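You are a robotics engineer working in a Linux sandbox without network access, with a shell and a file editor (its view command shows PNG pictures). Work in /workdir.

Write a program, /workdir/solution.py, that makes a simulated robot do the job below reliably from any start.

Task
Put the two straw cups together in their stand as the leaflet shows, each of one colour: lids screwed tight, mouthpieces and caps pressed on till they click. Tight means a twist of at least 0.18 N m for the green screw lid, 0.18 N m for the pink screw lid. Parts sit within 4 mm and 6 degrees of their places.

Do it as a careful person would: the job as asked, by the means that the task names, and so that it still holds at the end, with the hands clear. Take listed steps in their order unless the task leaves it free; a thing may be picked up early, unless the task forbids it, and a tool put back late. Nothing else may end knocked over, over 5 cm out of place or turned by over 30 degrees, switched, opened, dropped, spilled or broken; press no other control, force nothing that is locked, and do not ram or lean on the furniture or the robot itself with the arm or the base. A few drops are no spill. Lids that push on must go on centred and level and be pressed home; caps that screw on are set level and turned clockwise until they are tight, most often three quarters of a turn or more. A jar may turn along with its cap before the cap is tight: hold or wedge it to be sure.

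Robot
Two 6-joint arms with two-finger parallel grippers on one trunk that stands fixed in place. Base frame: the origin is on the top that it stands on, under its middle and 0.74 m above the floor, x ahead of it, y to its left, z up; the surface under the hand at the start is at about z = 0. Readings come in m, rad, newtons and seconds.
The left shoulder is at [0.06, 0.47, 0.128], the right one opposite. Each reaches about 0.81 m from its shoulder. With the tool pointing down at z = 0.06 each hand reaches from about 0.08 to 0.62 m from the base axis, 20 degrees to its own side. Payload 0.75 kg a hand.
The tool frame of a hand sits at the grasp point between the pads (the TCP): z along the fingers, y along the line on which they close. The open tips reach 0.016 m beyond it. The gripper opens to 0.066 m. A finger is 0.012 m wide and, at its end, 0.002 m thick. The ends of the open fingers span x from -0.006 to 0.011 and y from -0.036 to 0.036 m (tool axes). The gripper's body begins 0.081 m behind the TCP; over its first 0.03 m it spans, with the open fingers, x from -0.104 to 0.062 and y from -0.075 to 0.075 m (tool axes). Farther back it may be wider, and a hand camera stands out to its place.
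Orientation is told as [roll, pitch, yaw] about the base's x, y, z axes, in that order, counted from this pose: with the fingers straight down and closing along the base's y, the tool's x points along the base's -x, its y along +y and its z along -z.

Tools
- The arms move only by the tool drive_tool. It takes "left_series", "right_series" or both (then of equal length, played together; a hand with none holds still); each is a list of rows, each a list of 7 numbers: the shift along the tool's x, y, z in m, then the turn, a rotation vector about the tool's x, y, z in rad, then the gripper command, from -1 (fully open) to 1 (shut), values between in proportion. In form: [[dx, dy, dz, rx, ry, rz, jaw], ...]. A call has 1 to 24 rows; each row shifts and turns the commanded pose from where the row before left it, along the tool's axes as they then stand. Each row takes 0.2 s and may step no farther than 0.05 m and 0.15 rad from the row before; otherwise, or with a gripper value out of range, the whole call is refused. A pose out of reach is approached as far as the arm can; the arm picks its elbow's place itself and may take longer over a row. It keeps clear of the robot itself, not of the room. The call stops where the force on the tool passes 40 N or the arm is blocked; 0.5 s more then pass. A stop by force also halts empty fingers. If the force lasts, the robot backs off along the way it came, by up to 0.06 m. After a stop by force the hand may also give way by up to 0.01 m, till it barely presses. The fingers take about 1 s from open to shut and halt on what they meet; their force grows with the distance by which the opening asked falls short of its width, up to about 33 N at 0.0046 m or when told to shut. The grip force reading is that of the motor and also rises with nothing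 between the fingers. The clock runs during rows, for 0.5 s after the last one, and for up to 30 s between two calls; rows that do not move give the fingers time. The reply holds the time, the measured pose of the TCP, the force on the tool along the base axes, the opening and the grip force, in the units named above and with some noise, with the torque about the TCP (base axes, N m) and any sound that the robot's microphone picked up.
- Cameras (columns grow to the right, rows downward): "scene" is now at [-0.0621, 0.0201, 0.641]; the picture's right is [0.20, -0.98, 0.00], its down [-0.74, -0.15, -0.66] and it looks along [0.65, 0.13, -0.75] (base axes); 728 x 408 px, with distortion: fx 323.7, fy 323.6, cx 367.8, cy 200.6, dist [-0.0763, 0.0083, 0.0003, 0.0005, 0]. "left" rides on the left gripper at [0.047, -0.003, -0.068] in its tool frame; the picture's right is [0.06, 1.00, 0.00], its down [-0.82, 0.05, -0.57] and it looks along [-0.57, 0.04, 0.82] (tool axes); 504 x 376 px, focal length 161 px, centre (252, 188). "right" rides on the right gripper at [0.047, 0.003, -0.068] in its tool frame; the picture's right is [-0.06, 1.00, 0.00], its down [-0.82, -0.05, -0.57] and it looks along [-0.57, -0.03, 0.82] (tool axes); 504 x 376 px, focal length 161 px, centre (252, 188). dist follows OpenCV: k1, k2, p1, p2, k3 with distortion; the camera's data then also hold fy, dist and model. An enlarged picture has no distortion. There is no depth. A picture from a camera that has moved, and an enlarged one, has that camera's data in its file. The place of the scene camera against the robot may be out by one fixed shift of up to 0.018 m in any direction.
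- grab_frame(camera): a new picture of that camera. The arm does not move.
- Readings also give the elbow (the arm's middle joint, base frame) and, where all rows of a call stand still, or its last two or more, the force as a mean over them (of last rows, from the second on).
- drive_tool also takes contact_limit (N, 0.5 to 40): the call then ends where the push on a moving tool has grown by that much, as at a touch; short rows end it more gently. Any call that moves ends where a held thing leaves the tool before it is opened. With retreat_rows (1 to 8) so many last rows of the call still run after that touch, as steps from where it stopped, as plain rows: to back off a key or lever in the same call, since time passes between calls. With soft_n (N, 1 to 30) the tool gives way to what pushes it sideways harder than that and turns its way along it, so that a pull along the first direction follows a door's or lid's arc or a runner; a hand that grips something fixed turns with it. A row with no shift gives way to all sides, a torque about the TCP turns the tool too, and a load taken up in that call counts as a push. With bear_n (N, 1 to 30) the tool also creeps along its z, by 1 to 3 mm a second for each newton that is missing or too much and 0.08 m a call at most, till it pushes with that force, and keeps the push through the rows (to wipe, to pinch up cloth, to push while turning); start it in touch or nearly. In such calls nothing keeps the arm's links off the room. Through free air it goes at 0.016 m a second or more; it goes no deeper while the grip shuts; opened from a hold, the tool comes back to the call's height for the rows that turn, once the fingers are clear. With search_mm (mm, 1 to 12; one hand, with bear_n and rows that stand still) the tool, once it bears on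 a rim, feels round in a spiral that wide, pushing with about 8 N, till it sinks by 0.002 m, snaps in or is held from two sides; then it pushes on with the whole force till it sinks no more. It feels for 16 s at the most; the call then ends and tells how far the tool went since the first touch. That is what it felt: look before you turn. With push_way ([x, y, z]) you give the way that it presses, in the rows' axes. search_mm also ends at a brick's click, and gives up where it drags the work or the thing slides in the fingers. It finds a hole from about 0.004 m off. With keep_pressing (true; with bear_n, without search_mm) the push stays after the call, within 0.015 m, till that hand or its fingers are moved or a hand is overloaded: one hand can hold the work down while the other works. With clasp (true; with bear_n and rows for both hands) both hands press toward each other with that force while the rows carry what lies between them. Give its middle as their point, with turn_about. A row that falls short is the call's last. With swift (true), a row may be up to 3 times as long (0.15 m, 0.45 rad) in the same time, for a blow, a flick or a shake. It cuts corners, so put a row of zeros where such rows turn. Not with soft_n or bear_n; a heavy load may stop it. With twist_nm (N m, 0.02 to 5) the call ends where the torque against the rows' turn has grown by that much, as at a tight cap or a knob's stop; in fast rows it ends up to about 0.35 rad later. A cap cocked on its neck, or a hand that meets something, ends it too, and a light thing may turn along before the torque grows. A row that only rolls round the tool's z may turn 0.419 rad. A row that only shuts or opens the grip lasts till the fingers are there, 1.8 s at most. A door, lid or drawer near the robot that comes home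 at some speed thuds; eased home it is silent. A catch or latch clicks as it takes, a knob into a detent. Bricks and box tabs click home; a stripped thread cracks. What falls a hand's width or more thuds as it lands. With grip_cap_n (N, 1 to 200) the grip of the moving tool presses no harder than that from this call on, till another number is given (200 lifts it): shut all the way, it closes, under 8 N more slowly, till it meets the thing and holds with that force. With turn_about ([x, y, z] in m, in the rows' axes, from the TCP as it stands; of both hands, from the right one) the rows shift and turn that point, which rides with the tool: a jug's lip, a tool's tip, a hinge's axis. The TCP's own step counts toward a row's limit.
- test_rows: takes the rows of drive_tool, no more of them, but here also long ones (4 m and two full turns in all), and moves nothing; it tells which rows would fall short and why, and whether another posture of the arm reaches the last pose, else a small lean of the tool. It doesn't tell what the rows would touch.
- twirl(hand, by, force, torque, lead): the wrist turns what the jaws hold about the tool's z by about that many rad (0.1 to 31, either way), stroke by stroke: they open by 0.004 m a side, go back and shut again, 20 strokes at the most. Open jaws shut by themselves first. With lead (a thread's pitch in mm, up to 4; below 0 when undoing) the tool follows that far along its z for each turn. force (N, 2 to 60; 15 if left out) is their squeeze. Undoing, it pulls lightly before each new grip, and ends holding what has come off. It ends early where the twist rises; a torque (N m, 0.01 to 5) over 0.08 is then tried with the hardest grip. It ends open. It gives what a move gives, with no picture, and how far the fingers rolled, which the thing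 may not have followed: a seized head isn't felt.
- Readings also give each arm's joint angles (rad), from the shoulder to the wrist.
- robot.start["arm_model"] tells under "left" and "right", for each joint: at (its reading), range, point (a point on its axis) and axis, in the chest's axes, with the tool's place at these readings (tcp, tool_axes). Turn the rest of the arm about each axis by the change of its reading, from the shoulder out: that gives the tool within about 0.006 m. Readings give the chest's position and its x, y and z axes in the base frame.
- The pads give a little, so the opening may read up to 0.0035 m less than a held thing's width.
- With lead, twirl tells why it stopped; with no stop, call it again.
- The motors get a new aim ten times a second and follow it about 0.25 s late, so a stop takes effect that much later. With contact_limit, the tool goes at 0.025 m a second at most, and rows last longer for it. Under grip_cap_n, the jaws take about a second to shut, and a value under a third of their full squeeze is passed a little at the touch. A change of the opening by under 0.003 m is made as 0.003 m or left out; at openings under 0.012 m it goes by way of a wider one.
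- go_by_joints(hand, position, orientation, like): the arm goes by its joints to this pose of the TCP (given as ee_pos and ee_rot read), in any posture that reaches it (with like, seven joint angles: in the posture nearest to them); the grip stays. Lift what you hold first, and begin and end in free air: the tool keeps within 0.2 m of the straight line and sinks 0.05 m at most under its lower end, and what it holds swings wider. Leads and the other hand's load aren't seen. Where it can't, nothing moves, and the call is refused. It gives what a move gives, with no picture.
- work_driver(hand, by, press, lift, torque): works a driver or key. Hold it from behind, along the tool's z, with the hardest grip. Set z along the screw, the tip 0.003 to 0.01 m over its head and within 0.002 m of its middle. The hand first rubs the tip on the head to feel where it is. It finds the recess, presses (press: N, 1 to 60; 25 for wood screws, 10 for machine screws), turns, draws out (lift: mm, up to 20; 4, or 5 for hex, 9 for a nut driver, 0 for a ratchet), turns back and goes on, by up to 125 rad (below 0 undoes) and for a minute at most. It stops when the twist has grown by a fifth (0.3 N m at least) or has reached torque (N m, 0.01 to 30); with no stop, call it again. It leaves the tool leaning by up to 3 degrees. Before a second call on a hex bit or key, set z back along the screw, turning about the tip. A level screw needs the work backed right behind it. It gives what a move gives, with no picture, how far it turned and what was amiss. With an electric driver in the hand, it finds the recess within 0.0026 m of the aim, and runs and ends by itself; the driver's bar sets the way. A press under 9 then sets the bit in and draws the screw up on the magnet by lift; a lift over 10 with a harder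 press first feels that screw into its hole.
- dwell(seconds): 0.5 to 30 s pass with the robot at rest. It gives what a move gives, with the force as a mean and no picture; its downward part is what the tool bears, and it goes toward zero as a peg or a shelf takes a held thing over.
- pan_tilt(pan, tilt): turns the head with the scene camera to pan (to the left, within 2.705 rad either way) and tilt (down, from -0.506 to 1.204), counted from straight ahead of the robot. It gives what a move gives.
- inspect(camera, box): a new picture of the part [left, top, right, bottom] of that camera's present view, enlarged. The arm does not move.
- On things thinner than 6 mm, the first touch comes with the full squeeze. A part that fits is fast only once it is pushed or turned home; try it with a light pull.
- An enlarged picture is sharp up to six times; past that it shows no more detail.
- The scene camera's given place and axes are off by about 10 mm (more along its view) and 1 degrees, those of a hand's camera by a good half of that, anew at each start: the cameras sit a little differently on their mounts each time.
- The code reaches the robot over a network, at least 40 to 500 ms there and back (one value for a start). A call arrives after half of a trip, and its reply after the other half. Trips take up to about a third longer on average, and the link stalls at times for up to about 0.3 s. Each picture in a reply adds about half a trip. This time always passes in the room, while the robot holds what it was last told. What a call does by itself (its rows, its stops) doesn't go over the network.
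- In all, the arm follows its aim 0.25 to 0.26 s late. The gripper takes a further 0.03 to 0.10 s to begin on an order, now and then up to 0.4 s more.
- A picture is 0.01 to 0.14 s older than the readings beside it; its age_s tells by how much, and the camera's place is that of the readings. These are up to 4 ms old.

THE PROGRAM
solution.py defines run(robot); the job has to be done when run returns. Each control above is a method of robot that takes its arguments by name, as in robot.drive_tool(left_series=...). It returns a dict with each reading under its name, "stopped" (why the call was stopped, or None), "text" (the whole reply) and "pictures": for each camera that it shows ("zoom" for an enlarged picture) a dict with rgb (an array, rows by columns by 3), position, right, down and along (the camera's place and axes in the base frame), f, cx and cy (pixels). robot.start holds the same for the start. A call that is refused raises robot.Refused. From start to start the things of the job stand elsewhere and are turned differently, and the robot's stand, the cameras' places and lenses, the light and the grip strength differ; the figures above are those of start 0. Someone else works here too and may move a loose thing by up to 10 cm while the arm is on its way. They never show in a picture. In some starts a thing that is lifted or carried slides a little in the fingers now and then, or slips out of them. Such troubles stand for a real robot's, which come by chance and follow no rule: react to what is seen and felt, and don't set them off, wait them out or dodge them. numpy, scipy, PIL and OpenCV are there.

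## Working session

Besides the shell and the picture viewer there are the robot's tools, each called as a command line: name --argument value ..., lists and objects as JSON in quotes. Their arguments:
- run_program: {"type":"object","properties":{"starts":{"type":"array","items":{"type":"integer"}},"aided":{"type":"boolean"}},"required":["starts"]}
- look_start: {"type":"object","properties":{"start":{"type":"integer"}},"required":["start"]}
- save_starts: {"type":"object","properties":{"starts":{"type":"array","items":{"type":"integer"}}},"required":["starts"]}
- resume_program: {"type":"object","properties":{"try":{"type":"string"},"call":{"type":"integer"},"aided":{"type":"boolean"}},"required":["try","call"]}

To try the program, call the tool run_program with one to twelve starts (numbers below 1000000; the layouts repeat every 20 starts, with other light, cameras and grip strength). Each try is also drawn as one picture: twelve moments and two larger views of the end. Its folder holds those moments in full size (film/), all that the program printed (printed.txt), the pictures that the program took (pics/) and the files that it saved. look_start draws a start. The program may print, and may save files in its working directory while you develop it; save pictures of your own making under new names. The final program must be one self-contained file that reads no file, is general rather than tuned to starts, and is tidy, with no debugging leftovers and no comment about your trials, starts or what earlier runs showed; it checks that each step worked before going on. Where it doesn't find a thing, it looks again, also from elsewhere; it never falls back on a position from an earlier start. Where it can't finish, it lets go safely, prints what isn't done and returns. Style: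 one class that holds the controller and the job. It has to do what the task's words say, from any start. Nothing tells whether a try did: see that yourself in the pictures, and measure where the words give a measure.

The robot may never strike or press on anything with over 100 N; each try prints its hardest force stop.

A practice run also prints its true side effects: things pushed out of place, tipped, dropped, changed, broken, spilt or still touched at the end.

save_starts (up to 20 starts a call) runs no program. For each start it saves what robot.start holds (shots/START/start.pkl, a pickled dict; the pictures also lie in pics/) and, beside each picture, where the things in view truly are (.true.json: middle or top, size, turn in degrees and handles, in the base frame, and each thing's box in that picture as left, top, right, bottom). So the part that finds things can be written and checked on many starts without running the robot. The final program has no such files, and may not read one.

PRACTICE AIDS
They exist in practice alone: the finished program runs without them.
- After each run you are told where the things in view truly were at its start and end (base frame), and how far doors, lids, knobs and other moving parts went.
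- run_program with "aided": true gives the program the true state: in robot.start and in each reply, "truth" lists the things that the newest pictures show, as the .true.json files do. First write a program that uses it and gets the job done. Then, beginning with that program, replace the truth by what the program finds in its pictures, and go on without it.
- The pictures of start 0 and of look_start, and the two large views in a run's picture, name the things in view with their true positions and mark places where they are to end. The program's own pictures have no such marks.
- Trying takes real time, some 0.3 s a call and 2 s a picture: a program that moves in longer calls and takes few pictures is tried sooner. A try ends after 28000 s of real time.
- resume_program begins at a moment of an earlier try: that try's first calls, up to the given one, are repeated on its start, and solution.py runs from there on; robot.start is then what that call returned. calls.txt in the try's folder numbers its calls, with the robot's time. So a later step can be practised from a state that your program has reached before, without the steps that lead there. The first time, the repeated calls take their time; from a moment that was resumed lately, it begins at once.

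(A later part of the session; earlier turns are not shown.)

```bash
cd /workdir; ls; wc -l src/*.py
```

```text
build.py
exp
pics
runs
shots
solution.py
src
start0
tools
  203 src/a_geom.py
   82 src/b_parts.py
  320 src/c_vision.py
  218 src/d_find.py
  129 src/e_arm.py
  119 src/f_plan.py
  709 src/g_job.py
 1780 total
```

```bash
cd /workdir; cat src/g_job.py | head -520
```

```text
# ---------------------------------------------------------------------------- the job

TRIES = 7


class StrawCupJob:
    """The controller of both arms and the cameras, and the steps of the leaflet.

    A step that goes wrong raises RuntimeError; the part is then looked for and tried again.
    """

    def __init__(self, robot):
        self.robot = robot
        self.arms = [Record(side=side, sign=sign, shoulder=np.array([0.0598, 0.47 * sign, 0.128]), jaw=-1.0,
                            told_mount=pose(), load=None) for side, sign in SIDES.items()]
        self.parts = [Record(**vars(thing(f"{colour} {kind}", SHAPES[kind], None, colour)),
                             kind=kind, done=False, tries=0) for kind in KINDS for colour in COLOURS]
        self.table = thing("table", TABLE, pose())
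        self.head = self.board = self.stand = self.leaflet = None
        self.fixtures, self.room, self.frame = [], [], []
        self.random, self.clicked = np.random.default_rng(0), False
        for arm in self.arms:
            use_model(arm, 0 * MODEL_SPREAD)
        self.read(robot.start)
        for arm in self.arms:
            arm.order = links(arm.reading)[2]
            arm.mount = arm.told_mount = inverse(arm.pose) @ camera_pose(robot.start["pictures"][arm.side])

    # ------------------------------------------------------------------------ what is where

    def located(self):
        return [part for part in self.parts if part.pose is not None]

    def other(self, arm):
        return without(self.arms, arm)[0]

    def obstacles(self, arm, *left_out):
        """What the arm keeps clear of; the fingertips may come closer to the table and the board."""
        floors = [placed(item, nudged(item.pose, -2 * MM * EZ)) for item in [self.table] + self.fixtures[:1]]
        return without(floors + self.room + self.frame + self.fixtures[1:] + self.located()
                       + arm_things(self.other(arm)), arm.load, *left_out)

    def named(self, colour, kind):
        return next(item for item in self.fixtures + self.parts if item.colour == colour and item.name.endswith(kind))

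    def mate_of(self, part):
        return self.named(part.colour, JOINTS[part.kind].mate)

    def seat_of(self, part):
        """The part's pose when assembled, turned as little as possible from its present one."""
        fitting, T = JOINTS[part.kind], part.pose
        R = swing(T[:3, 2], EZ) @ T[:3, :3]
        if part.kind == RING:
            R = self.board.pose[:3, :3] @ about(EZ, np.copysign(np.pi / 2, T[:3, 0] @ self.board.pose[:3, 1]))
        return pose(R, apply(self.mate_of(part).pose, EZ * fitting.mouth) + EZ * (fitting.height - fitting.mouth))

    def off_seat(self, part):
        """How far the part is beside and above its seat, and by what angle it is turned from it."""
        fitting = JOINTS[part.kind]
        meeting = pose(p=EZ * max(fitting.mouth - fitting.height - fitting.entry, 0))
        error = difference(part.pose @ meeting, self.seat_of(part) @ meeting)
        return Record(beside=norm(error[:2]), above=error[2], angle=norm(error[3:]), meeting=meeting[:3, 3])

    def is_on_seat(self, part):
        off, travel = self.off_seat(part), JOINTS[part.kind].travel
        return off.beside < 3 * MM and off.angle < (8 if travel and part.kind != LID else 4) * DEG and (
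            -travel - 3 * MM < off.above < 2.5 * MM)

    def lift_for(self, part):
        """How far the part has to be lifted to come free of whatever it may stand in."""
        return max(0.05, JOINTS[part.kind].rise * (tilt_of(part.pose) < 30 * DEG))

    # ------------------------------------------------------------------------ moving

    def read(self, reply):
        self.reply = reply
        self.clicked |= any(sound in str(reply.get("heard")) for sound in ("snap", "click"))
        for arm in self.arms:
            roll, pitch, yaw = reply[f"{arm.side}_ee_rot"]
            arm.reading = joints_for(pose(about(EZ, yaw) @ about(EY, pitch) @ about(EX, roll) @ DOWN,
                                          reply[f"{arm.side}_ee_pos"] - arm.shoulder))
            arm.q = arm.reading + arm.offsets
            arm.pose = arm.base @ links(arm.q)[2]
            gap, arm.push = reply[f"{arm.side}_finger_gap"], reply[f"{arm.side}_contact_force"][2]
            arm.twist = -links(arm.reading)[2][:3, 2] @ reply[f"{arm.side}_torque"]
            if arm.load:
                arm.load.pose = arm.pose @ arm.hold
                arm.load.squash = np.clip(arm.load.squash + (arm.gap - gap) / arm.errand.grip.width, 0,
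                                          14 * JOINTS[arm.load.kind].give)
            arm.gap = gap

    def play(self, arm, tools, **options):
        """Orders the tool through poses given from the shoulder, as the readings count them."""
        tools = np.array([*tools, tools[-1]])
        for chunk in np.array_split(tools, -(-len(tools) // 24)):
            rows = [[*map(float, np.r_[step[:3, 3], rotvec(step), arm.jaw])]
                    for step in inverse(np.array([arm.order, *chunk[:-1]])) @ chunk]
            try:
                self.read(self.robot.drive_tool(**{f"{arm.side}_series": rows}, **options))
            except self.robot.Refused as refusal:
                raise RuntimeError(f"the {arm.side} arm refused: {refusal}") from refusal
            if self.reply["stopped"]:
                arm.order = links(arm.reading)[2]
                raise RuntimeError(self.reply["stopped"])
            arm.order = chunk[-1]

    def drive(self, arm, path, speed=1.0):
        """Drives along joint waypoints, taking up each joint's dead band where it turns round."""
        path = np.vstack([arm.q, path])
        tools = links(path)[2]
        strides = np.array([difference(a, b) for a, b in zip(tools[1:], tools)])
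        marks = np.cumsum(np.r_[0, 1e-9 + np.max([norm(strides[:, :3]) / 0.036, norm(strides[:, 3:]) / 0.118,
                                                  np.abs(np.diff(path, axis=0)).max(1) / 0.2], 0)])
        count = int(marks[-1] / speed + 2.5)
        pace = np.minimum(np.minimum(np.arange(count), np.arange(count)[::-1]) * 0.5 + 0.4, 1)
        aims = np.array([np.interp(np.cumsum(np.r_[0, pace]) / pace.sum() * marks[-1], marks, q) for q in path.T]).T
        orders, lead = [], np.clip(joints_for(arm.order) - arm.reading, -DEAD_BAND, DEAD_BAND)
        for before, aim in zip(np.vstack([aims[0], aims]), aims):
            lead = np.clip(lead + 5 * (aim - before), -DEAD_BAND, DEAD_BAND)
            orders.append(aim + lead - arm.offsets)
        self.play(arm, links(np.array(orders))[2])
        drift = difference(links(aims[-1] - arm.offsets)[2], links(arm.reading)[2])
        arm.order = nudged(arm.order, *(-0.3 * drift).reshape(2, 3))

    def slide(self, arm, target, speed=0.5):
        """Goes straight to a tool pose."""
        change = difference(target, arm.pose)
        shares = np.linspace(0, 1, 2 + int(norm(change[:3]) / 0.006 + norm(change[3:]) / 0.05))[1:]
        path = joints_for(inverse(arm.base) @ [nudged(arm.pose, *(change * s).reshape(2, 3)) for s in shares])
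        if joint_room(path).min() < min(-0.09, joint_room(arm.q) - 0.01):
            raise RuntimeError(f"the {arm.side} arm can't reach that far")
        self.drive(arm, path, speed)
        note("  slid", difference(target, arm.pose) / np.repeat([MM, DEG], 3))

    def creep(self, arm, step):
        """A small shift without any turn, which the arm follows best."""
        self.play(arm, [nudged(arm.order, step)])

    def strain(self, arm):
        """How far the ordered pose lies below the tool: the soft joints press in proportion."""
        return links(arm.reading)[2][2, 3] - arm.order[2, 3]

    def settle(self, arm, target):
        """Creeps till the readings put the pads at their target."""
        for _ in range(7):
            error = apply(target, PAD) - apply(arm.pose, PAD)
            note("  settle", error / MM)
            if norm(error * (1, 1, 0.6)) < 0.9 * MM or self.strain(arm) > 11 * MM:
                break
            self.creep(arm, np.clip(0.9 * error, -4 * MM, 4 * MM))

    def set_gap(self, arm, gap, **options):
        arm.jaw = jaw_for(gap)
        self.play(arm, [arm.order] * 2, **options)

    def let_go(self, arm, gap):
        if arm.load:
            arm.load.squash, arm.load.carrier, arm.load = 0, None, None
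        self.set_gap(arm, gap)

    def back_off(self, arm):
        """Draws the fingers back, leaning the hand as far as the arm's reach demands."""
        axis = unit(np.cross(arm.pose[:3, 3] - arm.shoulder, EZ))
        targets = [nudged(arm.pose, turn=axis * lean * DEG) @ pose(p=-EZ * BACK_OFF) for lean in (0, 5, 10, 15, -8)]
        rooms = joint_room(joints_for(inverse(arm.base) @ targets))
        self.slide(arm, targets[np.argmax(np.minimum(rooms, min(joint_room(arm.q), 0) - 0.03))], 0.4)

    def go_to(self, arm, target):
        self.travel(arm, joints_for(inverse(arm.stand) @ target))

    def travel(self, arm, goal):
        """Goes to the joint angles through free air."""
        arm.base = arm.stand
        self.read(self.reply)
        path = free_path(arm, goal, self.obstacles(arm), self.random)
        if path is None:
            raise RuntimeError(f"no free way for the {arm.side} arm")
        self.drive(arm, path)

    def park(self, arm):
        goal = joints_for(pose(DOWN, (0.22, 0.09 * arm.sign, 0.16)))
        if np.abs(goal - arm.q).max() > 0.1:
            self.travel(arm, goal)

    # ------------------------------------------------------------------------ looking

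    def enlarged(self, camera, corners):
        return self.robot.inspect(camera=camera, box=[int(round(c)) for c in corners])["pictures"]["zoom"]

    def overview(self):
        """One sharp picture of the whole work top."""
        told = self.robot.start["pictures"]["scene"]
        size, centre = np.array(told["rgb"].shape[1::-1]), np.array([told["cx"], told["cy"]])
        low, high = np.clip(centre + told["f"] * np.array([(-0.9, -0.36), (0.9, 0.62)]), 0, size)
        span = np.max((high - low) / size) * 0.56 * size
        picture = mosaic([self.enlarged("scene", (x, y, x + span[0], y + span[1]))
                          for x in (low[0], high[0] - span[0]) for y in (low[1], high[1] - span[1])])
        self.head = self.head or Record(pose=camera_pose(picture))
        return view_of(picture, self.head)

    def hand_view(self, arm):
        return view_of(self.robot.grab_frame(camera=arm.side)["pictures"][arm.side], arm, arm.mount)

    def close_view(self, arm, point, radius):
        """An enlarged picture round a point, by the arm's camera or, without an arm, the head's."""
        name, body, mount = (arm.side, arm, arm.mount) if arm else ("scene", self.head, pose())
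        told, local = self.robot.start["pictures"][name], apply(inverse(body.pose @ mount), point)
        depth, size = max(local[2], 0.03), np.array(told["rgb"].shape[1::-1])
        flat = local[:2] / depth
        flat *= np.polyval([*told.get("dist", (0, 0))[1::-1], 1], flat @ flat)
        half = np.clip(told["f"] * radius * norm(local) / depth ** 2, 34, size / 2)
        centre = np.clip((told["cx"], told["cy"]) + told["f"] * flat, half, size - half)
        return view_of(self.enlarged(name, np.r_[centre - half, centre + half]), body, mount)

    def measure(self, arm, views, part, prior, doubt, also_free=()):
        """Fits the hand and the part to the pictures; False if they don't show the part about there.

        prior is the information on the part's pose at a doubt of 1.
        """
        def fit_all(reaches):
            fit([(view, marks, self.robot_in(view)) for view in views],
                [(arm, stiffness(1.2, 0.2)), (part, prior / doubt ** 2), *also_free], reaches)

        marks = self.fixtures + self.located()
        fit_all((22, 14, 8, 5, 4) if doubt > 1.5 else (9, 5, 4))
        if not borne_out(part, 0.78, 0.55):
            note("  WIDER", part.name, part.match.outline, part.match.outer, part.match.detail, part.match.inner)
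            trials = [part]
            for step in 7 * self.random.normal(size=(24, 7)) @ np.linalg.cholesky(inverse(prior)).T:
                trials.append(Record(**{**vars(part), "pose": nudged(part.pose, step[:3], step[3:6])}))
                fit([(view, trials[-1:], near_in(view, part, self.scenery(view, part))) for view in views],
                    [(trials[-1], prior / 25)], (30, 22, 14, 8, 5, 4))
            best = max(trials, key=lambda trial: trial.match.worth)
            part.pose, part.squash = best.pose, best.squash
            fit_all((9, 5, 4))
        arm.base = arm.pose @ inverse(links(arm.q)[2])
        if arm.load:
            arm.hold = inverse(arm.pose) @ arm.load.pose
        note("  measure", difference(arm.pose, arm.stand @ links(arm.q)[2]) / np.repeat([MM, DEG], 3), part.name, part.match.outline, part.match.outer, part.match.detail, part.match.inner, *[note("m", v, marks, self.robot_in(v)) or "" for v in views])
        return borne_out(part, 0.6, 0.4)

    def look_at_seat(self, arm, part, doubt):
        """Measures a part at its seat, and all that is under it, from the head and the hand."""
        point = (apply(self.mate_of(part).pose, EZ * JOINTS[part.kind].mouth) + middle_of(part)) / 2
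        views = [self.close_view(None, point, 0.075), self.close_view(arm, point, 0.07)]
        below = [(item, stiffness((0.4, 0.4, 0.05), (0.2, 0.2, 2)) if item.kind == CUP else stiffness(0.15, 0.1))
                 for item in self.parts if item.done and item.colour == part.colour]
        below.append((self.stand, stiffness((0.2, 0.2, 0.001), (0.001, 0.001, 0.1))))
        if not self.measure(arm, views, part, pinched(part) if part is arm.load else stiffness(1, 1.5), doubt, below):
            raise RuntimeError(f"the {part.name} isn't where it should be")
        note("  off", part.name, (apply(part.pose, self.off_seat(part).meeting) - apply(self.seat_of(part), self.off_seat(part).meeting)) / MM, self.off_seat(part).angle / DEG, part.squash * 100., "mate", (self.mate_of(part).pose[:3, 3] - self.board.pose[:3, 3]) / MM, tilt_of(self.mate_of(part).pose) / DEG)
        return self.off_seat(part)

    def find_workplace(self):
        for pan, tilt in ((0.05, 1.0), (0.3, 0.9), (-0.25, 0.9)):
            self.read(self.robot.pan_tilt(pan=pan, tilt=tilt))
            self.robot.dwell(seconds=1)
            self.head = None
            view = self.overview()
            T, colours = find_stand(view)
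            if T is None:
                continue
            self.board = Record(pose=T)
            self.fixtures = fixtures_on(self.board, colours)
            fit([(view, self.fixtures, [])],
                [(self.head, stiffness(12, 1.2)), (self.board, stiffness((30, 30, 0.01), (0.001, 0.001, 4)))],
                (24, 16, 10, 6, 4, 3), 9)
            if self.fixtures[0].match.share > 0.5:
                self.stand = self.fixtures[1]
                for colour in COLOURS:
                    self.named(colour, "socket").carrier = self.stand
                self.leaflet = thing("leaflet", LEAFLET, find_leaflet(view, self.board))
                self.room = [self.leaflet, thing("wall", WALL, self.board.pose @ pose(p=EX * 0.36))]
                self.frame = [thing("mast", MAST, pose())] + [
                    thing("foot", ARM_FOOT, pose(p=arm.shoulder * (1, 1, 0))) for arm in self.arms]
                return view
        raise RuntimeError("the stand is nowhere to be seen")

    def robot_in(self, view):
        return self.frame + [item for arm in self.arms
                             for item in (finger_things(arm) if view.body is arm else arm_things(arm))]

    def scenery(self, view, *left_out):
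        return without(self.fixtures + self.located() + self.robot_in(view), *left_out)

    def still_there(self, view, part):
        """Whether the picture shows the part in its place, or can't show it; forgets a wrong place."""
        if part.pose is None:
            return False
        guess, known = placed(part, part.pose), self.scenery(view, part)
        known = near_in(view, guess, known)
        fit([(view, [guess], known)], [(guess, stiffness((2, 2, 0.03), (0.3, 0.3, 5)))], (6, 3), 5)
        judge(view, guess, evidence(view, part.colour, known))
        if guess.sure:
            part.pose = guess.pose
        elif guess.missed > max(0.15, 0.5 * guess.seen):
            part.pose = None
        return guess.sure or guess.seen + guess.missed < 0.3 and part.pose is not None

    def take_stock(self, view, parts):
        """Finds loose parts in a picture, the plainest first."""
        supports = [self.table] + self.fixtures + [part for part in self.parts if part.done]
        for colour in COLOURS:
            sought = {part.name: part for part in parts if part.colour == colour and not self.still_there(view, part)}
            while sought:
                found = locate(view, list(sought.values()), self.scenery(view, *sought.values()), supports,
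                               self.leaflet)
                if not found:
                    break
                for guess in [g for g in found if g.sure] or [max(found, key=lambda g: g.worth / g.area)]:
                    sought.pop(guess.name).pose = guess.pose
                    note("found", guess.name, middle_of(guess) / MM, tilt_of(guess.pose) / DEG, guess.sure, guess.seen, guess.missed, guess.match.outline)
        note("stock", view, self.fixtures + self.located(), self.robot_in(view))

    def sighting(self, arm, reach):
        """Joint readings, the hand camera's true pose and its weights, or None if the picture is unclear."""
        view, marks = self.hand_view(arm), self.fixtures + self.located()
        shift = best_shift(view, marks, finger_things(arm), reach)
        spot, eye = project(view, self.board.pose[:3, 3])[0].clip(80, 300), pose(p=eye_of(view)[:3, 3])
        arm.pose = eye @ pose(swing(rays(view, spot + shift), rays(view, spot))) @ inverse(eye) @ arm.pose
        doubt = fit([(view, marks, self.robot_in(view))], [(arm, stiffness(20, 4))], (16, 12, 8, 5, 3), 8)
        if sum(m.match.count for m in marks) <= 0.5 * sum(m.match.outer + m.match.inner for m in marks):
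            return None
        doubt += inverse(stiffness(0.5, 0.12))
        return arm.reading, eye_of(view), inverse(np.linalg.cholesky(doubt[:6, :6]))

    def learn_arm(self, arm):
        """Looks at the work from several postures to learn where the hand and its camera truly are."""
        sightings = []
        for q in viewing_postures(arm, self.board.pose[:3, 3], self.obstacles(arm), self.random):
            self.travel(arm, q)
            sighting = self.sighting(arm, 36 if len(sightings) < 3 else 15)
            if sighting:
                sightings.append(sighting)
                calibrate(arm, sightings)
            self.read(self.reply)
        note("model", arm.model[:18] / np.r_[[MM] * 3, [DEG] * 3, [MM] * 3, [DEG] * 9], calibrate(arm, sightings))
        self.park(arm)
        if len(sightings) < 4:
            raise RuntimeError(f"the {arm.side} hand's camera doesn't show the work")

    def loose_parts(self):
        return [part for part in self.parts if not part.done and not part.carrier]

    def survey(self):
        for arm in self.arms:
            self.park(arm)
        self.take_stock(self.overview(), self.loose_parts())

    def search(self, part):
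        """Looks for a part with the hands' cameras, outward and then back toward the shoulders."""
        for radius, roll, lean in ((0.22, 0, 0), (0.58, 2.7, 0.3)):
            for arm in self.arms:
                for waist in np.array([-110, -75, -50, -25, 10, 55]) * DEG * arm.sign:
                    q = joints_for(pose(about(EZ, waist)) @ pose(about(EY, -lean) @ DOWN @ about(EZ, roll * arm.sign),
                                                                 (radius, 0, 0.11)))
                    if part.pose is None and room_around(arm, q[None], arm.gap, self.obstacles(arm))[0] > 0.025:
                        self.travel(arm, q)
                        self.take_stock(self.hand_view(arm), [item for item in self.parts if item.pose is None])
                self.park(arm)
        if part.pose is None:
            raise RuntimeError(f"the {part.name} is nowhere to be seen")

    # ------------------------------------------------------------------------ fetching a part

    def ways(self, part, T, grips, arms, rise=0.05, **options):
        """Costs and tool poses, by arm and grip, for handling the part at pose T."""
        _, distinct, index = np.unique([id(grip) for grip in grips], return_index=True, return_inverse=True)
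        costs, tools = zip(*(approaches(arm, part.kind, T, [grips[k] for k in distinct], self.obstacles(arm, part),
                                        rise, **options) for arm in arms))
        return np.array(costs)[:, index], np.array(tools)[:, index]

    def ways_to_seat(self, part, holds, arms, slack=0.0):
        return self.ways(part, self.seat_of(part), holds, arms, JOINTS[part.kind].rise, eye=self.head.pose[:3, 3],
                         slack=slack)

    def stopovers(self, part):
        """Poses in which the part can be left on a free spot, to be taken anew."""
        x, y = np.mgrid[0.1:0.33:0.015, -0.3:0.31:0.02].reshape(2, -1)
        inside = np.min((0.135, 0.36) - np.abs(apply(inverse(self.board.pose), np.c_[x, y, 0 * x])[:, :2]), 1)
        spots, radius = np.c_[x, y, 9 * MM * (inside > 0)], part.shape.radius
        space = clearance(spots + EZ * 0.01, 0, without(self.frame + self.fixtures[1:] + self.located(), part), 0.1)
        worth = np.where((np.abs(inside) > 0.7 * radius) & (space > radius), space - 0.1 * np.abs(y), -np.inf)
        upright = [T for T in resting_poses(part.kind) if part.kind not in (RING, STRAW) and tilt_of(T) < 0.1]
        lying = [T for T in resting_poses(part.kind) if 0.1 < tilt_of(T) < 1.6]
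        for _ in range(3):
            if np.isfinite(worth.max()):
                spot = spots[worth.argmax()]
                worth[norm(spots - spot) < 0.12] = -np.inf
                yield from (nudged(T, spot) for T in upright + lying[::len(lying) // 6])

    def plan(self, part, aside=False):
        """The arm, the grip and the tool pose for taking the part, and a stopover if it needs one."""
        grips = grips_for(part.kind)
        own, holds = np.array([grip.cost for grip in grips]), [grip.held for grip in grips]
        taking, tools = self.ways(part, part.pose, grips, self.arms, self.lift_for(part))
        taking += own + self.random.uniform(0, 0.3 * max(part.tries - 2, 0), taking.shape)
        seating, _ = self.ways_to_seat(part, holds, self.arms, 0.1)
        best, stopover = taking + (np.inf if aside else seating), None
        for T in self.stopovers(part):
            if best.min() <= taking.min() + (5 if stopover is None else 7):
                break
            there, _ = self.ways(part, T, holds, self.arms)
            total = taking + there + min((own + there + seating).min(), 30 + 10 * tilt_of(T)) + 3
            if total.min() < best.min():
                best, stopover = total, T
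        if np.isinf(best.min()):
            return None
        a, g = np.unravel_index(best.argmin(), best.shape)
        note("plan", part.name, self.arms[a].side, best.min(), own[g], taking[a, g], seating[a, g], "tilt", 180 - tilt_of(tools[a, g]) / DEG, 180 - tilt_of(holds[g].tool) / DEG, "" if stopover is None else ("STOPOVER", stopover[:3, 3], tilt_of(stopover) / DEG), grips[g].width / MM, grips[g].gap / MM, grips[g].skew)
        return Record(part=part, arm=self.arms[a], grip=grips[g], tool=tools[a, g], stopover=stopover, failures=0)

    def fetch(self, part):
        """Picks up the part or, where another one is in the way, that one."""
        nearby = [item for item in without(self.loose_parts(), part)
                  if item.pose is not None and norm(middle_of(item) - middle_of(part)) < 0.09]
        for item in [part] + sorted(nearby, key=lambda item: norm(middle_of(item) - middle_of(part))):
            errand = self.plan(item, aside=item is not part)
            if errand:
                return self.pick(errand)
        raise RuntimeError(f"no hand can get at the {part.name}")

    def pick(self, errand):
        part, arm, grip = errand.part, errand.arm, errand.grip
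        on_part = inverse(part.pose) @ errand.tool
        arm.jaw = jaw_for(grip.gap)
        self.go_to(arm, errand.tool @ pose(p=-EZ * BACK_OFF))
        view = self.hand_view(arm)
        self.measure(arm, [view], part, stiffness((2, 2, 0.6), (2, 2, 4)), 1.5)
        tool = part.pose @ on_part
        moved = difference(tool, errand.tool)
        note("  pick moved", moved / np.repeat([MM, DEG], 3))
        if not borne_out(part, 0.72, 0.2) or norm(moved[:3]) > 7 * MM or norm(moved[3:]) > 12 * DEG:
            part.pose = None
            self.take_stock(view, [part])
            raise RuntimeError(f"the {part.name} has moved")
        self.slide(arm, tool @ pose(p=-EZ * 0.02))
        self.slide(arm, tool @ pose(p=-EZ * 0.004), 0.25)
        self.settle(arm, nudged(tool, EZ * MM))
        self.set_gap(arm, 0, grip_cap_n=JOINTS[part.kind].squeeze)
        note("  gripped", arm.gap / MM, grip.width / MM, self.reply[f"{arm.side}_grasp_force"])
        if not 0.5 * grip.width < arm.gap < grip.width + 3 * MM:
            raise RuntimeError(f"the fingers missed the {part.name}")
        arm.load, arm.hold, arm.errand, part.carrier = part, inverse(grip.held.tool), errand, arm
        part.squash = np.clip(1 - (arm.gap + 1.3 * MM) / grip.width, 0, 14 * JOINTS[part.kind].give)
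        self.slide(arm, nudged(arm.pose, EZ * self.lift_for(part)), 0.4)
        return arm

    def look_at_load(self, arm):
        part = arm.load
        view = self.close_view(arm, middle_of(part), part.shape.radius + 0.025)
        if not self.measure(arm, [view], part, pinched(part), 3):
            raise RuntimeError(f"the {part.name} isn't in the fingers as it should be")
        note("  in hand", difference(arm.hold @ arm.errand.grip.held.tool @ pose(p=PAD), pose(p=PAD)) / np.repeat([MM, DEG], 3), part.squash * 100.)

    # ------------------------------------------------------------------------ putting it on

    def deliver(self, arm):
        """Takes the held part to its seat if this grip allows that, else to a stopover."""
        self.look_at_load(arm)
        part, errand = arm.load, arm.errand
        holds = [Record(tool=inverse(arm.hold), gap=errand.grip.held.gap, skew=0)]
        cost, tools = self.ways_to_seat(part, holds, [arm])
        if np.isfinite(cost[0, 0]) and errand.stopover is None:
            self.go_to(arm, nudged(tools[0, 0], EZ * JOINTS[part.kind].rise))
            return self.insert(arm)
        for T in chain([] if errand.stopover is None else [errand.stopover], self.stopovers(part)):
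            cost, tools = self.ways(part, nudged(T, EZ * 2 * MM), holds, [arm])
            if np.isfinite(cost[0, 0]):
                return self.put_down(arm, nudged(tools[0, 0], -EZ * 2 * MM))
        return self.put_down(arm, errand.tool)

    def put_down(self, arm, tool):
        note("put down", arm.load.name, tool[:3, 3] / MM)
        self.go_to(arm, nudged(tool, EZ * 0.05))
        self.slide(arm, nudged(tool, EZ * 5 * MM), 0.3)
        self.settle(arm, tool)
        self.let_go(arm, arm.errand.grip.held.gap)
        self.back_off(arm)

    def hold_above_seat(self, arm, height):
        return nudged(self.seat_of(arm.load), EZ * height) @ inverse(arm.hold)

    def lower(self, arm, height, step):
        """Lowers the held part along its mate's axis to a height above its seat, or till it is held up."""
        part, heights = arm.load, [np.inf, np.inf]
        meeting = self.off_seat(part).meeting
        for _ in range(40):
            error = apply(self.seat_of(part), meeting) + EZ * height - apply(part.pose, meeting)
            heights.append(-error[2])
            stalled = heights[-3] - heights[-1] < 0.6 * step and self.strain(arm) > 10 * MM
            note("  lower", error / MM, self.strain(arm) / MM, self.reply[f"{arm.side}_contact_force"])
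            if heights[-1] < 0.6 * MM or stalled or arm.push > 12 or self.strain(arm) > 16 * MM:
                break
            self.creep(arm, np.r_[0.8 * error[:2], -step * (norm(error[:2]) < 1.5 * MM)])

    def insert(self, arm):
        """Centres the held part just above its mate, lowers it on and lets go."""
        part, fitting = arm.load, JOINTS[arm.load.kind]
        inside = max(fitting.entry - 6 * MM, 0)
        off = self.look_at_seat(arm, part, 3)
        for _ in range(4):
            if off.angle > 10 * DEG:
                raise RuntimeError(f"the {part.name} has turned in the fingers")
            self.slide(arm, self.hold_above_seat(arm, fitting.entry + 12 * MM), 0.3)
            for height, step in ((fitting.entry + 3 * MM, 1.8 * MM), (inside, 1.2 * MM), (0, 2 * MM)):
                off = self.look_at_seat(arm, part, 1.5)
                if off.angle > 3 * DEG or off.beside > 4 * MM or step == 2 * MM and off.above > inside + 2.2 * MM:
                    break
                self.lower(arm, height, step)
            else:
                self.let_go(arm, arm.errand.grip.held.gap)
                self.back_off(arm)
                return self.look_at_seat(arm, part, 2)
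        raise RuntimeError(f"the {part.name} doesn't go on")

    # ------------------------------------------------------------------------ making it fast

    def over(self, arm, part, lean, roll):
        """The tool pose that sets the fingertips on the part, leaning away from the shoulder."""
```

```bash
cd /workdir; sed -n 518,720p src/g_job.py; cat src/b_parts.py
```

```text
    def over(self, arm, part, lean, roll):
        """The tool pose that sets the fingertips on the part, leaning away from the shoulder."""
        spot = np.r_[self.seat_of(part)[:2, 3], part.pose[2, 3] + BEARINGS[part.kind][0] * MM]
        x, y, _ = spot - arm.shoulder
        R = about(EZ, np.arctan2(y, x)) @ about(EY, -lean) @ DOWN @ about(EZ, roll)
        return pose(R, spot) @ pose(p=(-PAD[0] * (part.kind != LID), 0, -TIP))

    def come_over(self, part, roll):
        """Brings the nearer hand over the part, as upright as its reach allows; returns it and its lean."""
        arm = min(self.arms, key=lambda arm: norm(arm.shoulder - part.pose[:3, 3]))
        for lean in np.arange(0, 1 if part.kind == LID else 30, 4) * DEG:
            above = nudged(self.over(arm, part, lean, roll), EZ * 0.012)
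            if joint_room(joints_for(inverse(arm.stand) @ above)) > 0.2:
                break
        self.park(self.other(arm))
        arm.jaw = jaw_for((BEARINGS[part.kind][1] + 8) * MM)
        self.go_to(arm, self.over(arm, part, lean + 10 * DEG, roll) @ pose(p=-EZ * BACK_OFF))
        self.look_at_seat(arm, part, 2)
        return arm, lean

    def bear_on(self, arm, part, lean, roll):
        """Sets the fingertips gently on the part."""
        self.slide(arm, nudged(self.over(arm, part, lean, roll), EZ * 0.012), 0.3)
        self.look_at_seat(arm, part, 1.5)
        target = self.over(arm, part, lean, roll)
        self.settle(arm, nudged(target, EZ * 4 * MM))
        self.set_gap(arm, BEARINGS[part.kind][1] * MM, grip_cap_n=28)
        self.settle(arm, target)

    def press(self, arm, force, place):
        """Raises the downward push to so many newtons, or till something clicks, keeping the hand over its place."""
        for _ in range(16):
            if arm.push > force - 1 or self.clicked:
                break
            order = links(joints_for(arm.order) + np.clip(force - arm.push, 1.5, 4) * lead_for_push(arm.q))[2]
            self.play(arm, [nudged(order, (apply(place, PAD) - apply(arm.pose, PAD)) * (0.5, 0.5, 0))])
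            note("  press", (apply(place, PAD) - apply(arm.pose, PAD)) / MM, self.reply[f"{arm.side}_contact_force"], arm.gap / MM)

    def relax(self, arm):
        """Takes all strain off the joints."""
        slack = difference(links(arm.reading)[2], arm.order)
        self.play(arm, [nudged(arm.order, *(slack * share).reshape(2, 3)) for share in (0.33, 0.67, 1)])

    def roll(self, arm, angle, pitch=0.0):
        """Turns the hand clockwise, following a thread of that pitch."""
        angles = np.linspace(0, angle, 2 + int(abs(angle) / 0.3))[1:]
        self.play(arm, [nudged(arm.order @ pose(about(EZ, a)), -EZ * pitch * a / 2 / np.pi) for a in angles])
        note("  roll", arm.q[5], arm.twist, arm.push)

    def look_at_handles(self, colour):
        """Finds how the cup has turned with its ring; returns the clockwise turn that sets the handles straight."""
        ring = self.named(colour, RING)
        view = self.close_view(None, middle_of(ring), 0.08)
        trials = [placed(ring, nudged(ring.pose, turn=EZ * angle * DEG)) for angle in range(0, 180, 10)]
        for trial in trials:
            fit([(view, [trial], self.scenery(view, ring))], [(trial, stiffness(0.3, (0.2, 0.2, 6)))], (14, 6, 4))
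        ring.pose = max(trials, key=lambda trial: (trial.match.outline - 0.6) * trial.match.outer).pose
        note("  handles", difference(ring.pose, self.seat_of(ring))[5] / DEG, [round((t.match.outline - 0.6) * t.match.outer) for t in trials])
        return difference(ring.pose, self.seat_of(ring))[5]

    def tighten(self, arm):
        """Turns on in small steps, pressing so that the cup doesn't turn along; True once the lid is tight."""
        place = arm.pose
        while arm.twist < TIGHT and arm.q[5] < JOINT_HIGH[5] - 0.1:
            self.press(arm, 27 if arm.twist < 0.12 else 31, place)
            self.roll(arm, 0.09 if arm.twist < 0.12 else 0.05)
        return arm.twist >= TIGHT

    def screw_on(self, lid):
        """Runs the lid down its thread in strokes, tightens it, and turns the cup till the handles are straight."""
        first, last = JOINT_LOW[5] + 0.1, JOINT_HIGH[5] - 0.05
        arm, lean = self.come_over(lid, first)
        loose = THREAD * np.clip(1.25 + self.off_seat(lid).above / JOINTS[LID].travel, 0, 1)
        for _ in range(4):
            self.bear_on(arm, lid, lean, first)
            self.set_gap(arm, 0)
            self.press(arm, 11, arm.pose)
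            stroke = min(loose, last - first)
            self.roll(arm, stroke, PITCH)
            loose, lid.pose = loose - stroke, nudged(lid.pose, -EZ * PITCH * stroke / 2 / np.pi)
            is_tight = self.tighten(arm)
            self.relax(arm)
            if is_tight:
                break
            self.set_gap(arm, BEARINGS[LID][1] * MM)
            self.slide(arm, nudged(arm.pose, EZ * 0.012), 0.3)
            self.roll(arm, first - arm.q[5])
            self.look_at_handles(lid.colour)
        else:
            raise RuntimeError(f"the {lid.name} doesn't get tight")
        for _ in range(4):
            askew = self.look_at_handles(lid.colour)
            if abs(askew) < 1.2 * DEG:
                break
            self.roll(arm, askew - np.pi * np.sign(askew) * (abs(arm.q[5] + askew) > JOINT_HIGH[5]))
        self.set_gap(arm, BEARINGS[LID][1] * MM)
        self.back_off(arm)
        if self.look_at_seat(arm, lid, 2).above > 1.5 * MM - JOINTS[LID].travel:
            raise RuntimeError(f"the {lid.name} hasn't gone down its thread")

    def press_home(self, part):
        arm, lean = self.come_over(part, 0)
        self.bear_on(arm, part, lean, 0)
        self.press(arm, 33, self.over(arm, part, lean, 0))
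        self.relax(arm)
        self.set_gap(arm, 0.024)
        self.back_off(arm)
        off = self.look_at_seat(arm, part, 3)
        if off.above + JOINTS[part.kind].travel > (2.5 if self.clicked else 1) * MM:
            raise RuntimeError(f"the {part.name} hasn't clicked")

    # ------------------------------------------------------------------------ the steps

    def prepare(self):
        for arm in self.arms:
            self.park(arm)
        self.take_stock(self.find_workplace(), self.parts)
        for arm in self.arms:
            self.learn_arm(arm)

    def advance(self, part):
        """One go at a part: finds it, puts it on and makes it fast."""
        self.clicked = False
        holder = next((arm for arm in self.arms if arm.load), None)
        if not holder:
            self.survey()
            if part.pose is None:
                self.search(part)
        if holder or not self.is_on_seat(part):
            self.deliver(holder or self.fetch(part))
        if part.pose is not None and self.is_on_seat(part):
            checkpoint(self)
            if part.kind == LID:
                self.screw_on(part)
            elif part.kind in BEARINGS and not self.clicked:
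                self.press_home(part)
            part.done, part.carrier = True, None if part.kind == CUP else self.named(part.colour, CUP)

    def recover(self, arm):
        """Brings a hand back into free air after a setback."""
        part = arm.load
        if part and arm.gap > 0.45 * arm.errand.grip.width:
            arm.errand.failures += 1
            off = self.off_seat(part)
            if off.beside < 0.03 and off.above < JOINTS[part.kind].rise - 0.01:
                self.slide(arm, nudged(arm.pose, EZ * (JOINTS[part.kind].rise - off.above)), 0.3)
            if arm.errand.failures > 2:
                self.put_down(arm, nudged(arm.errand.tool, EZ * 2 * MM))
        elif part or room_around(arm, arm.q[None], arm.gap, self.obstacles(arm))[0] < 0.015:
            self.relax(arm)
            self.let_go(arm, arm.gap + 0.016)
            self.back_off(arm)
            if part and self.off_seat(part).beside < 0.03:
                part.pose = self.seat_of(part)
                try:
                    self.look_at_seat(arm, part, 3)
                except RuntimeError:
                    part.pose = None
            elif part:
                part.pose = None

    def next_part(self):
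        """The first part in the leaflet's order that isn't done, unless its cup has been given up."""
        given_up = {part.colour for part in self.parts if not part.done and part.tries >= TRIES}
        return next((part for part in self.parts if not part.done and part.colour not in given_up), None)

    def run(self):
        self.prepare()
        while part := self.next_part():
            checkpoint(self)
            part.tries += 1
            try:
                self.advance(part)
            except RuntimeError as setback:
                note("TROUBLE", setback)
                for arm in self.arms:
                    with suppress(RuntimeError):
                        self.recover(arm)
        for arm in self.arms:
            with suppress(RuntimeError):
                if arm.load:
                    self.put_down(arm, arm.errand.tool)
                self.park(arm)
        note("handles", [self.look_at_handles(c) / DEG for c in COLOURS if self.named(c, RING).done])
        for part in self.parts:
            if not part.done:
                print(f"Not done: the {part.name}.")


def run(robot):
    StrawCupJob(robot).run()
# ---------------------------------------------------------------------------- the kit, in mm

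def handle_ring():
    solids = [lathe([(26.7, 0), (32.5, 0), (32.5, 6), (26.7, 6)])]
    bend = [(31, 3), (47.5, 3), (53.2, 0.2), (55.8, -7.1), (56.8, -25.9), (46.7, -37.5)]
    for side in (1, -1):
        path = np.array([(side * x, 0, z) for x, z in bend], float)
        solids += [rod(a, b + unit(b - a) * 0.8, 3.5) for a, b in zip(path, path[1:])]
    return shape(*solids)


COLOURS = ("green", "pink")
CUP, RING, STRAW, LID, MOUTHPIECE, CAP = KINDS = (
    "cup", "handle ring", "valve straw", "screw lid", "mouthpiece", "dust cap")
SHAPES = {
    CUP: shape(lathe([(0, 0), (24.6, 0), (26.5, 2), (30, 72), (26, 72), (26, 92), (23.6, 92), (23.6, 3),
                      (0, 3)])),
    RING: handle_ring(),
    STRAW: shape(lathe([(2.5, 0), (3.5, 0), (3.5, 77), (22.9, 77), (22.9, 79.6), (25.2, 79.6), (25.2, 81.7),
                        (4.95, 81.7), (4.95, 113), (4.6, 114), (2.7, 114)])),
    LID: shape(lathe([(27, 0), (29.8, 0), (29.8, 18.8), (18.9, 18.8), (18.9, 26.8), (6.5, 26.8), (6.5, 16.3),
                      (27, 16.3)])),
    MOUTHPIECE: shape(lathe([(6.4, 0), (8.5, 0), (8.5, 17.8), (4.8, 24.1), (4.1, 38), (2.6, 38), (2.6, 16),
                             (6.4, 16)])),
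    CAP: shape(lathe([(20.6, 0), (22, 0), (22.3, 40.1), (19.9, 49.5), (13.2, 56), (0, 56), (0, 54),
                      (20.6, 42)])),
}
RESTING_TILTS = {CUP: (0, 87, 180), RING: (0, 53, 180), STRAW: (0, 75, 123), LID: (0, 90, 180),
                 MOUTHPIECE: (0, 90), CAP: (0, 90, 180)}


def joint(mate, mouth, height, home, entry, rise, squeeze, give):
    """How a part goes on its mate, in mm.

    mouth is the height on the mate at which they meet, height that at which the part comes to rest
    and home that at which it is fast. entry and rise tell how far above its rest the part begins to
    fit closely and is wholly clear. squeeze is the grip's force in newtons, give the part's softness.
    """
    return Record(mate=mate, mouth=mouth * MM, height=height * MM, travel=(height - home) * MM, entry=entry * MM,
                  rise=rise * MM, squeeze=squeeze, give=give)


JOINTS = {
    CUP: joint("socket", 20, 0, 0, 20, 45, 14, 0.005),
    RING: joint(CUP, 92, 72, 72, 20, 75, 22, 1e-9),
    STRAW: joint(CUP, 92, 12.4, 12.4, 3, 98, 12, 0.03),
    LID: joint(CUP, 92, 85.3, 79.2, 26, 48, 20, 0.002),
    MOUTHPIECE: joint(STRAW, 114, 100, 95, 14, 34, 11, 0.03),
    CAP: joint(LID, 26.8, 23, 18.8, 4, 62, 11, 0.01),
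}
PITCH, THREAD = 4 * MM, 3 * np.pi
TIGHT = 0.31  # N m: the 0.18 that are asked for, and a margin for the wrist's friction and noise
# Where the fingertips bear on a part to fasten it, in mm: the height on the part and their gap.
BEARINGS = {LID: (18.8, 50), MOUTHPIECE: (23.5, 10.5), CAP: (56, 12)}

BOARD = shape(box((-135, 135), (-359.5, 359.5), (0, 9)))
PLATE = shape(box((-45.4, 45.4), (-114, 114), (11.3, 19)))
SOCKET = shape(lathe([(28.2, 0), (34, 0), (34, 20), (30.2, 20), (28.2, 18)]))
RING_POST = shape(lathe([(0, 9), (31, 9), (31, 55), (24.5, 55), (24.5, 58), (0, 58)]))
STRAW_POST = shape(lathe([(5.5, 9), (16.9, 9), (16.9, 87), (5.5, 87)]))
PIN = shape(rod((0, 0, 9), (0, 0, 16.3), 3.9))
LEAFLET = shape(box((0, 2), (-210, 210), (0, 297)))
PRINT = shape(box((0, 2), (-210, 210), (45, 297)))
TABLE = shape(box((-2000, 2000), (-2000, 2000), (-500, 0)))
WALL = shape(box((0, 500), (-2000, 2000), (0, 2000)))
MAST = shape(rod((0, 0, 0), (0, 0, 15), 54), box((-38, 38), (-38, 38), (0, 55)), rod((0, 0, 0), (-90, 0, 450), 24))


def fixtures_on(board, colours):
    """The board with its posts and the stand; colours names the left and the right socket's."""
    def fixed(name, form, colour, *place):
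        return thing(name, form, board.pose @ pose(p=np.array(place) * MM), colour, board)

    things = [fixed("board", BOARD, "wood", 0, 0, 0), fixed("plate", PLATE, "white", 0, 0, 0)]
    for side, colour in zip((1, -1), colours):
        things += [fixed("socket", SOCKET, colour, 0, 68 * side, 19),
                   fixed("ring post", RING_POST, "wood", 78, 285.3 * side, 0),
                   fixed("straw post", STRAW_POST, "wood", 85, 175.1 * side, 0),
                   fixed("pin", PIN, "wood", -100, 65 * side, 0)]
    return things
```

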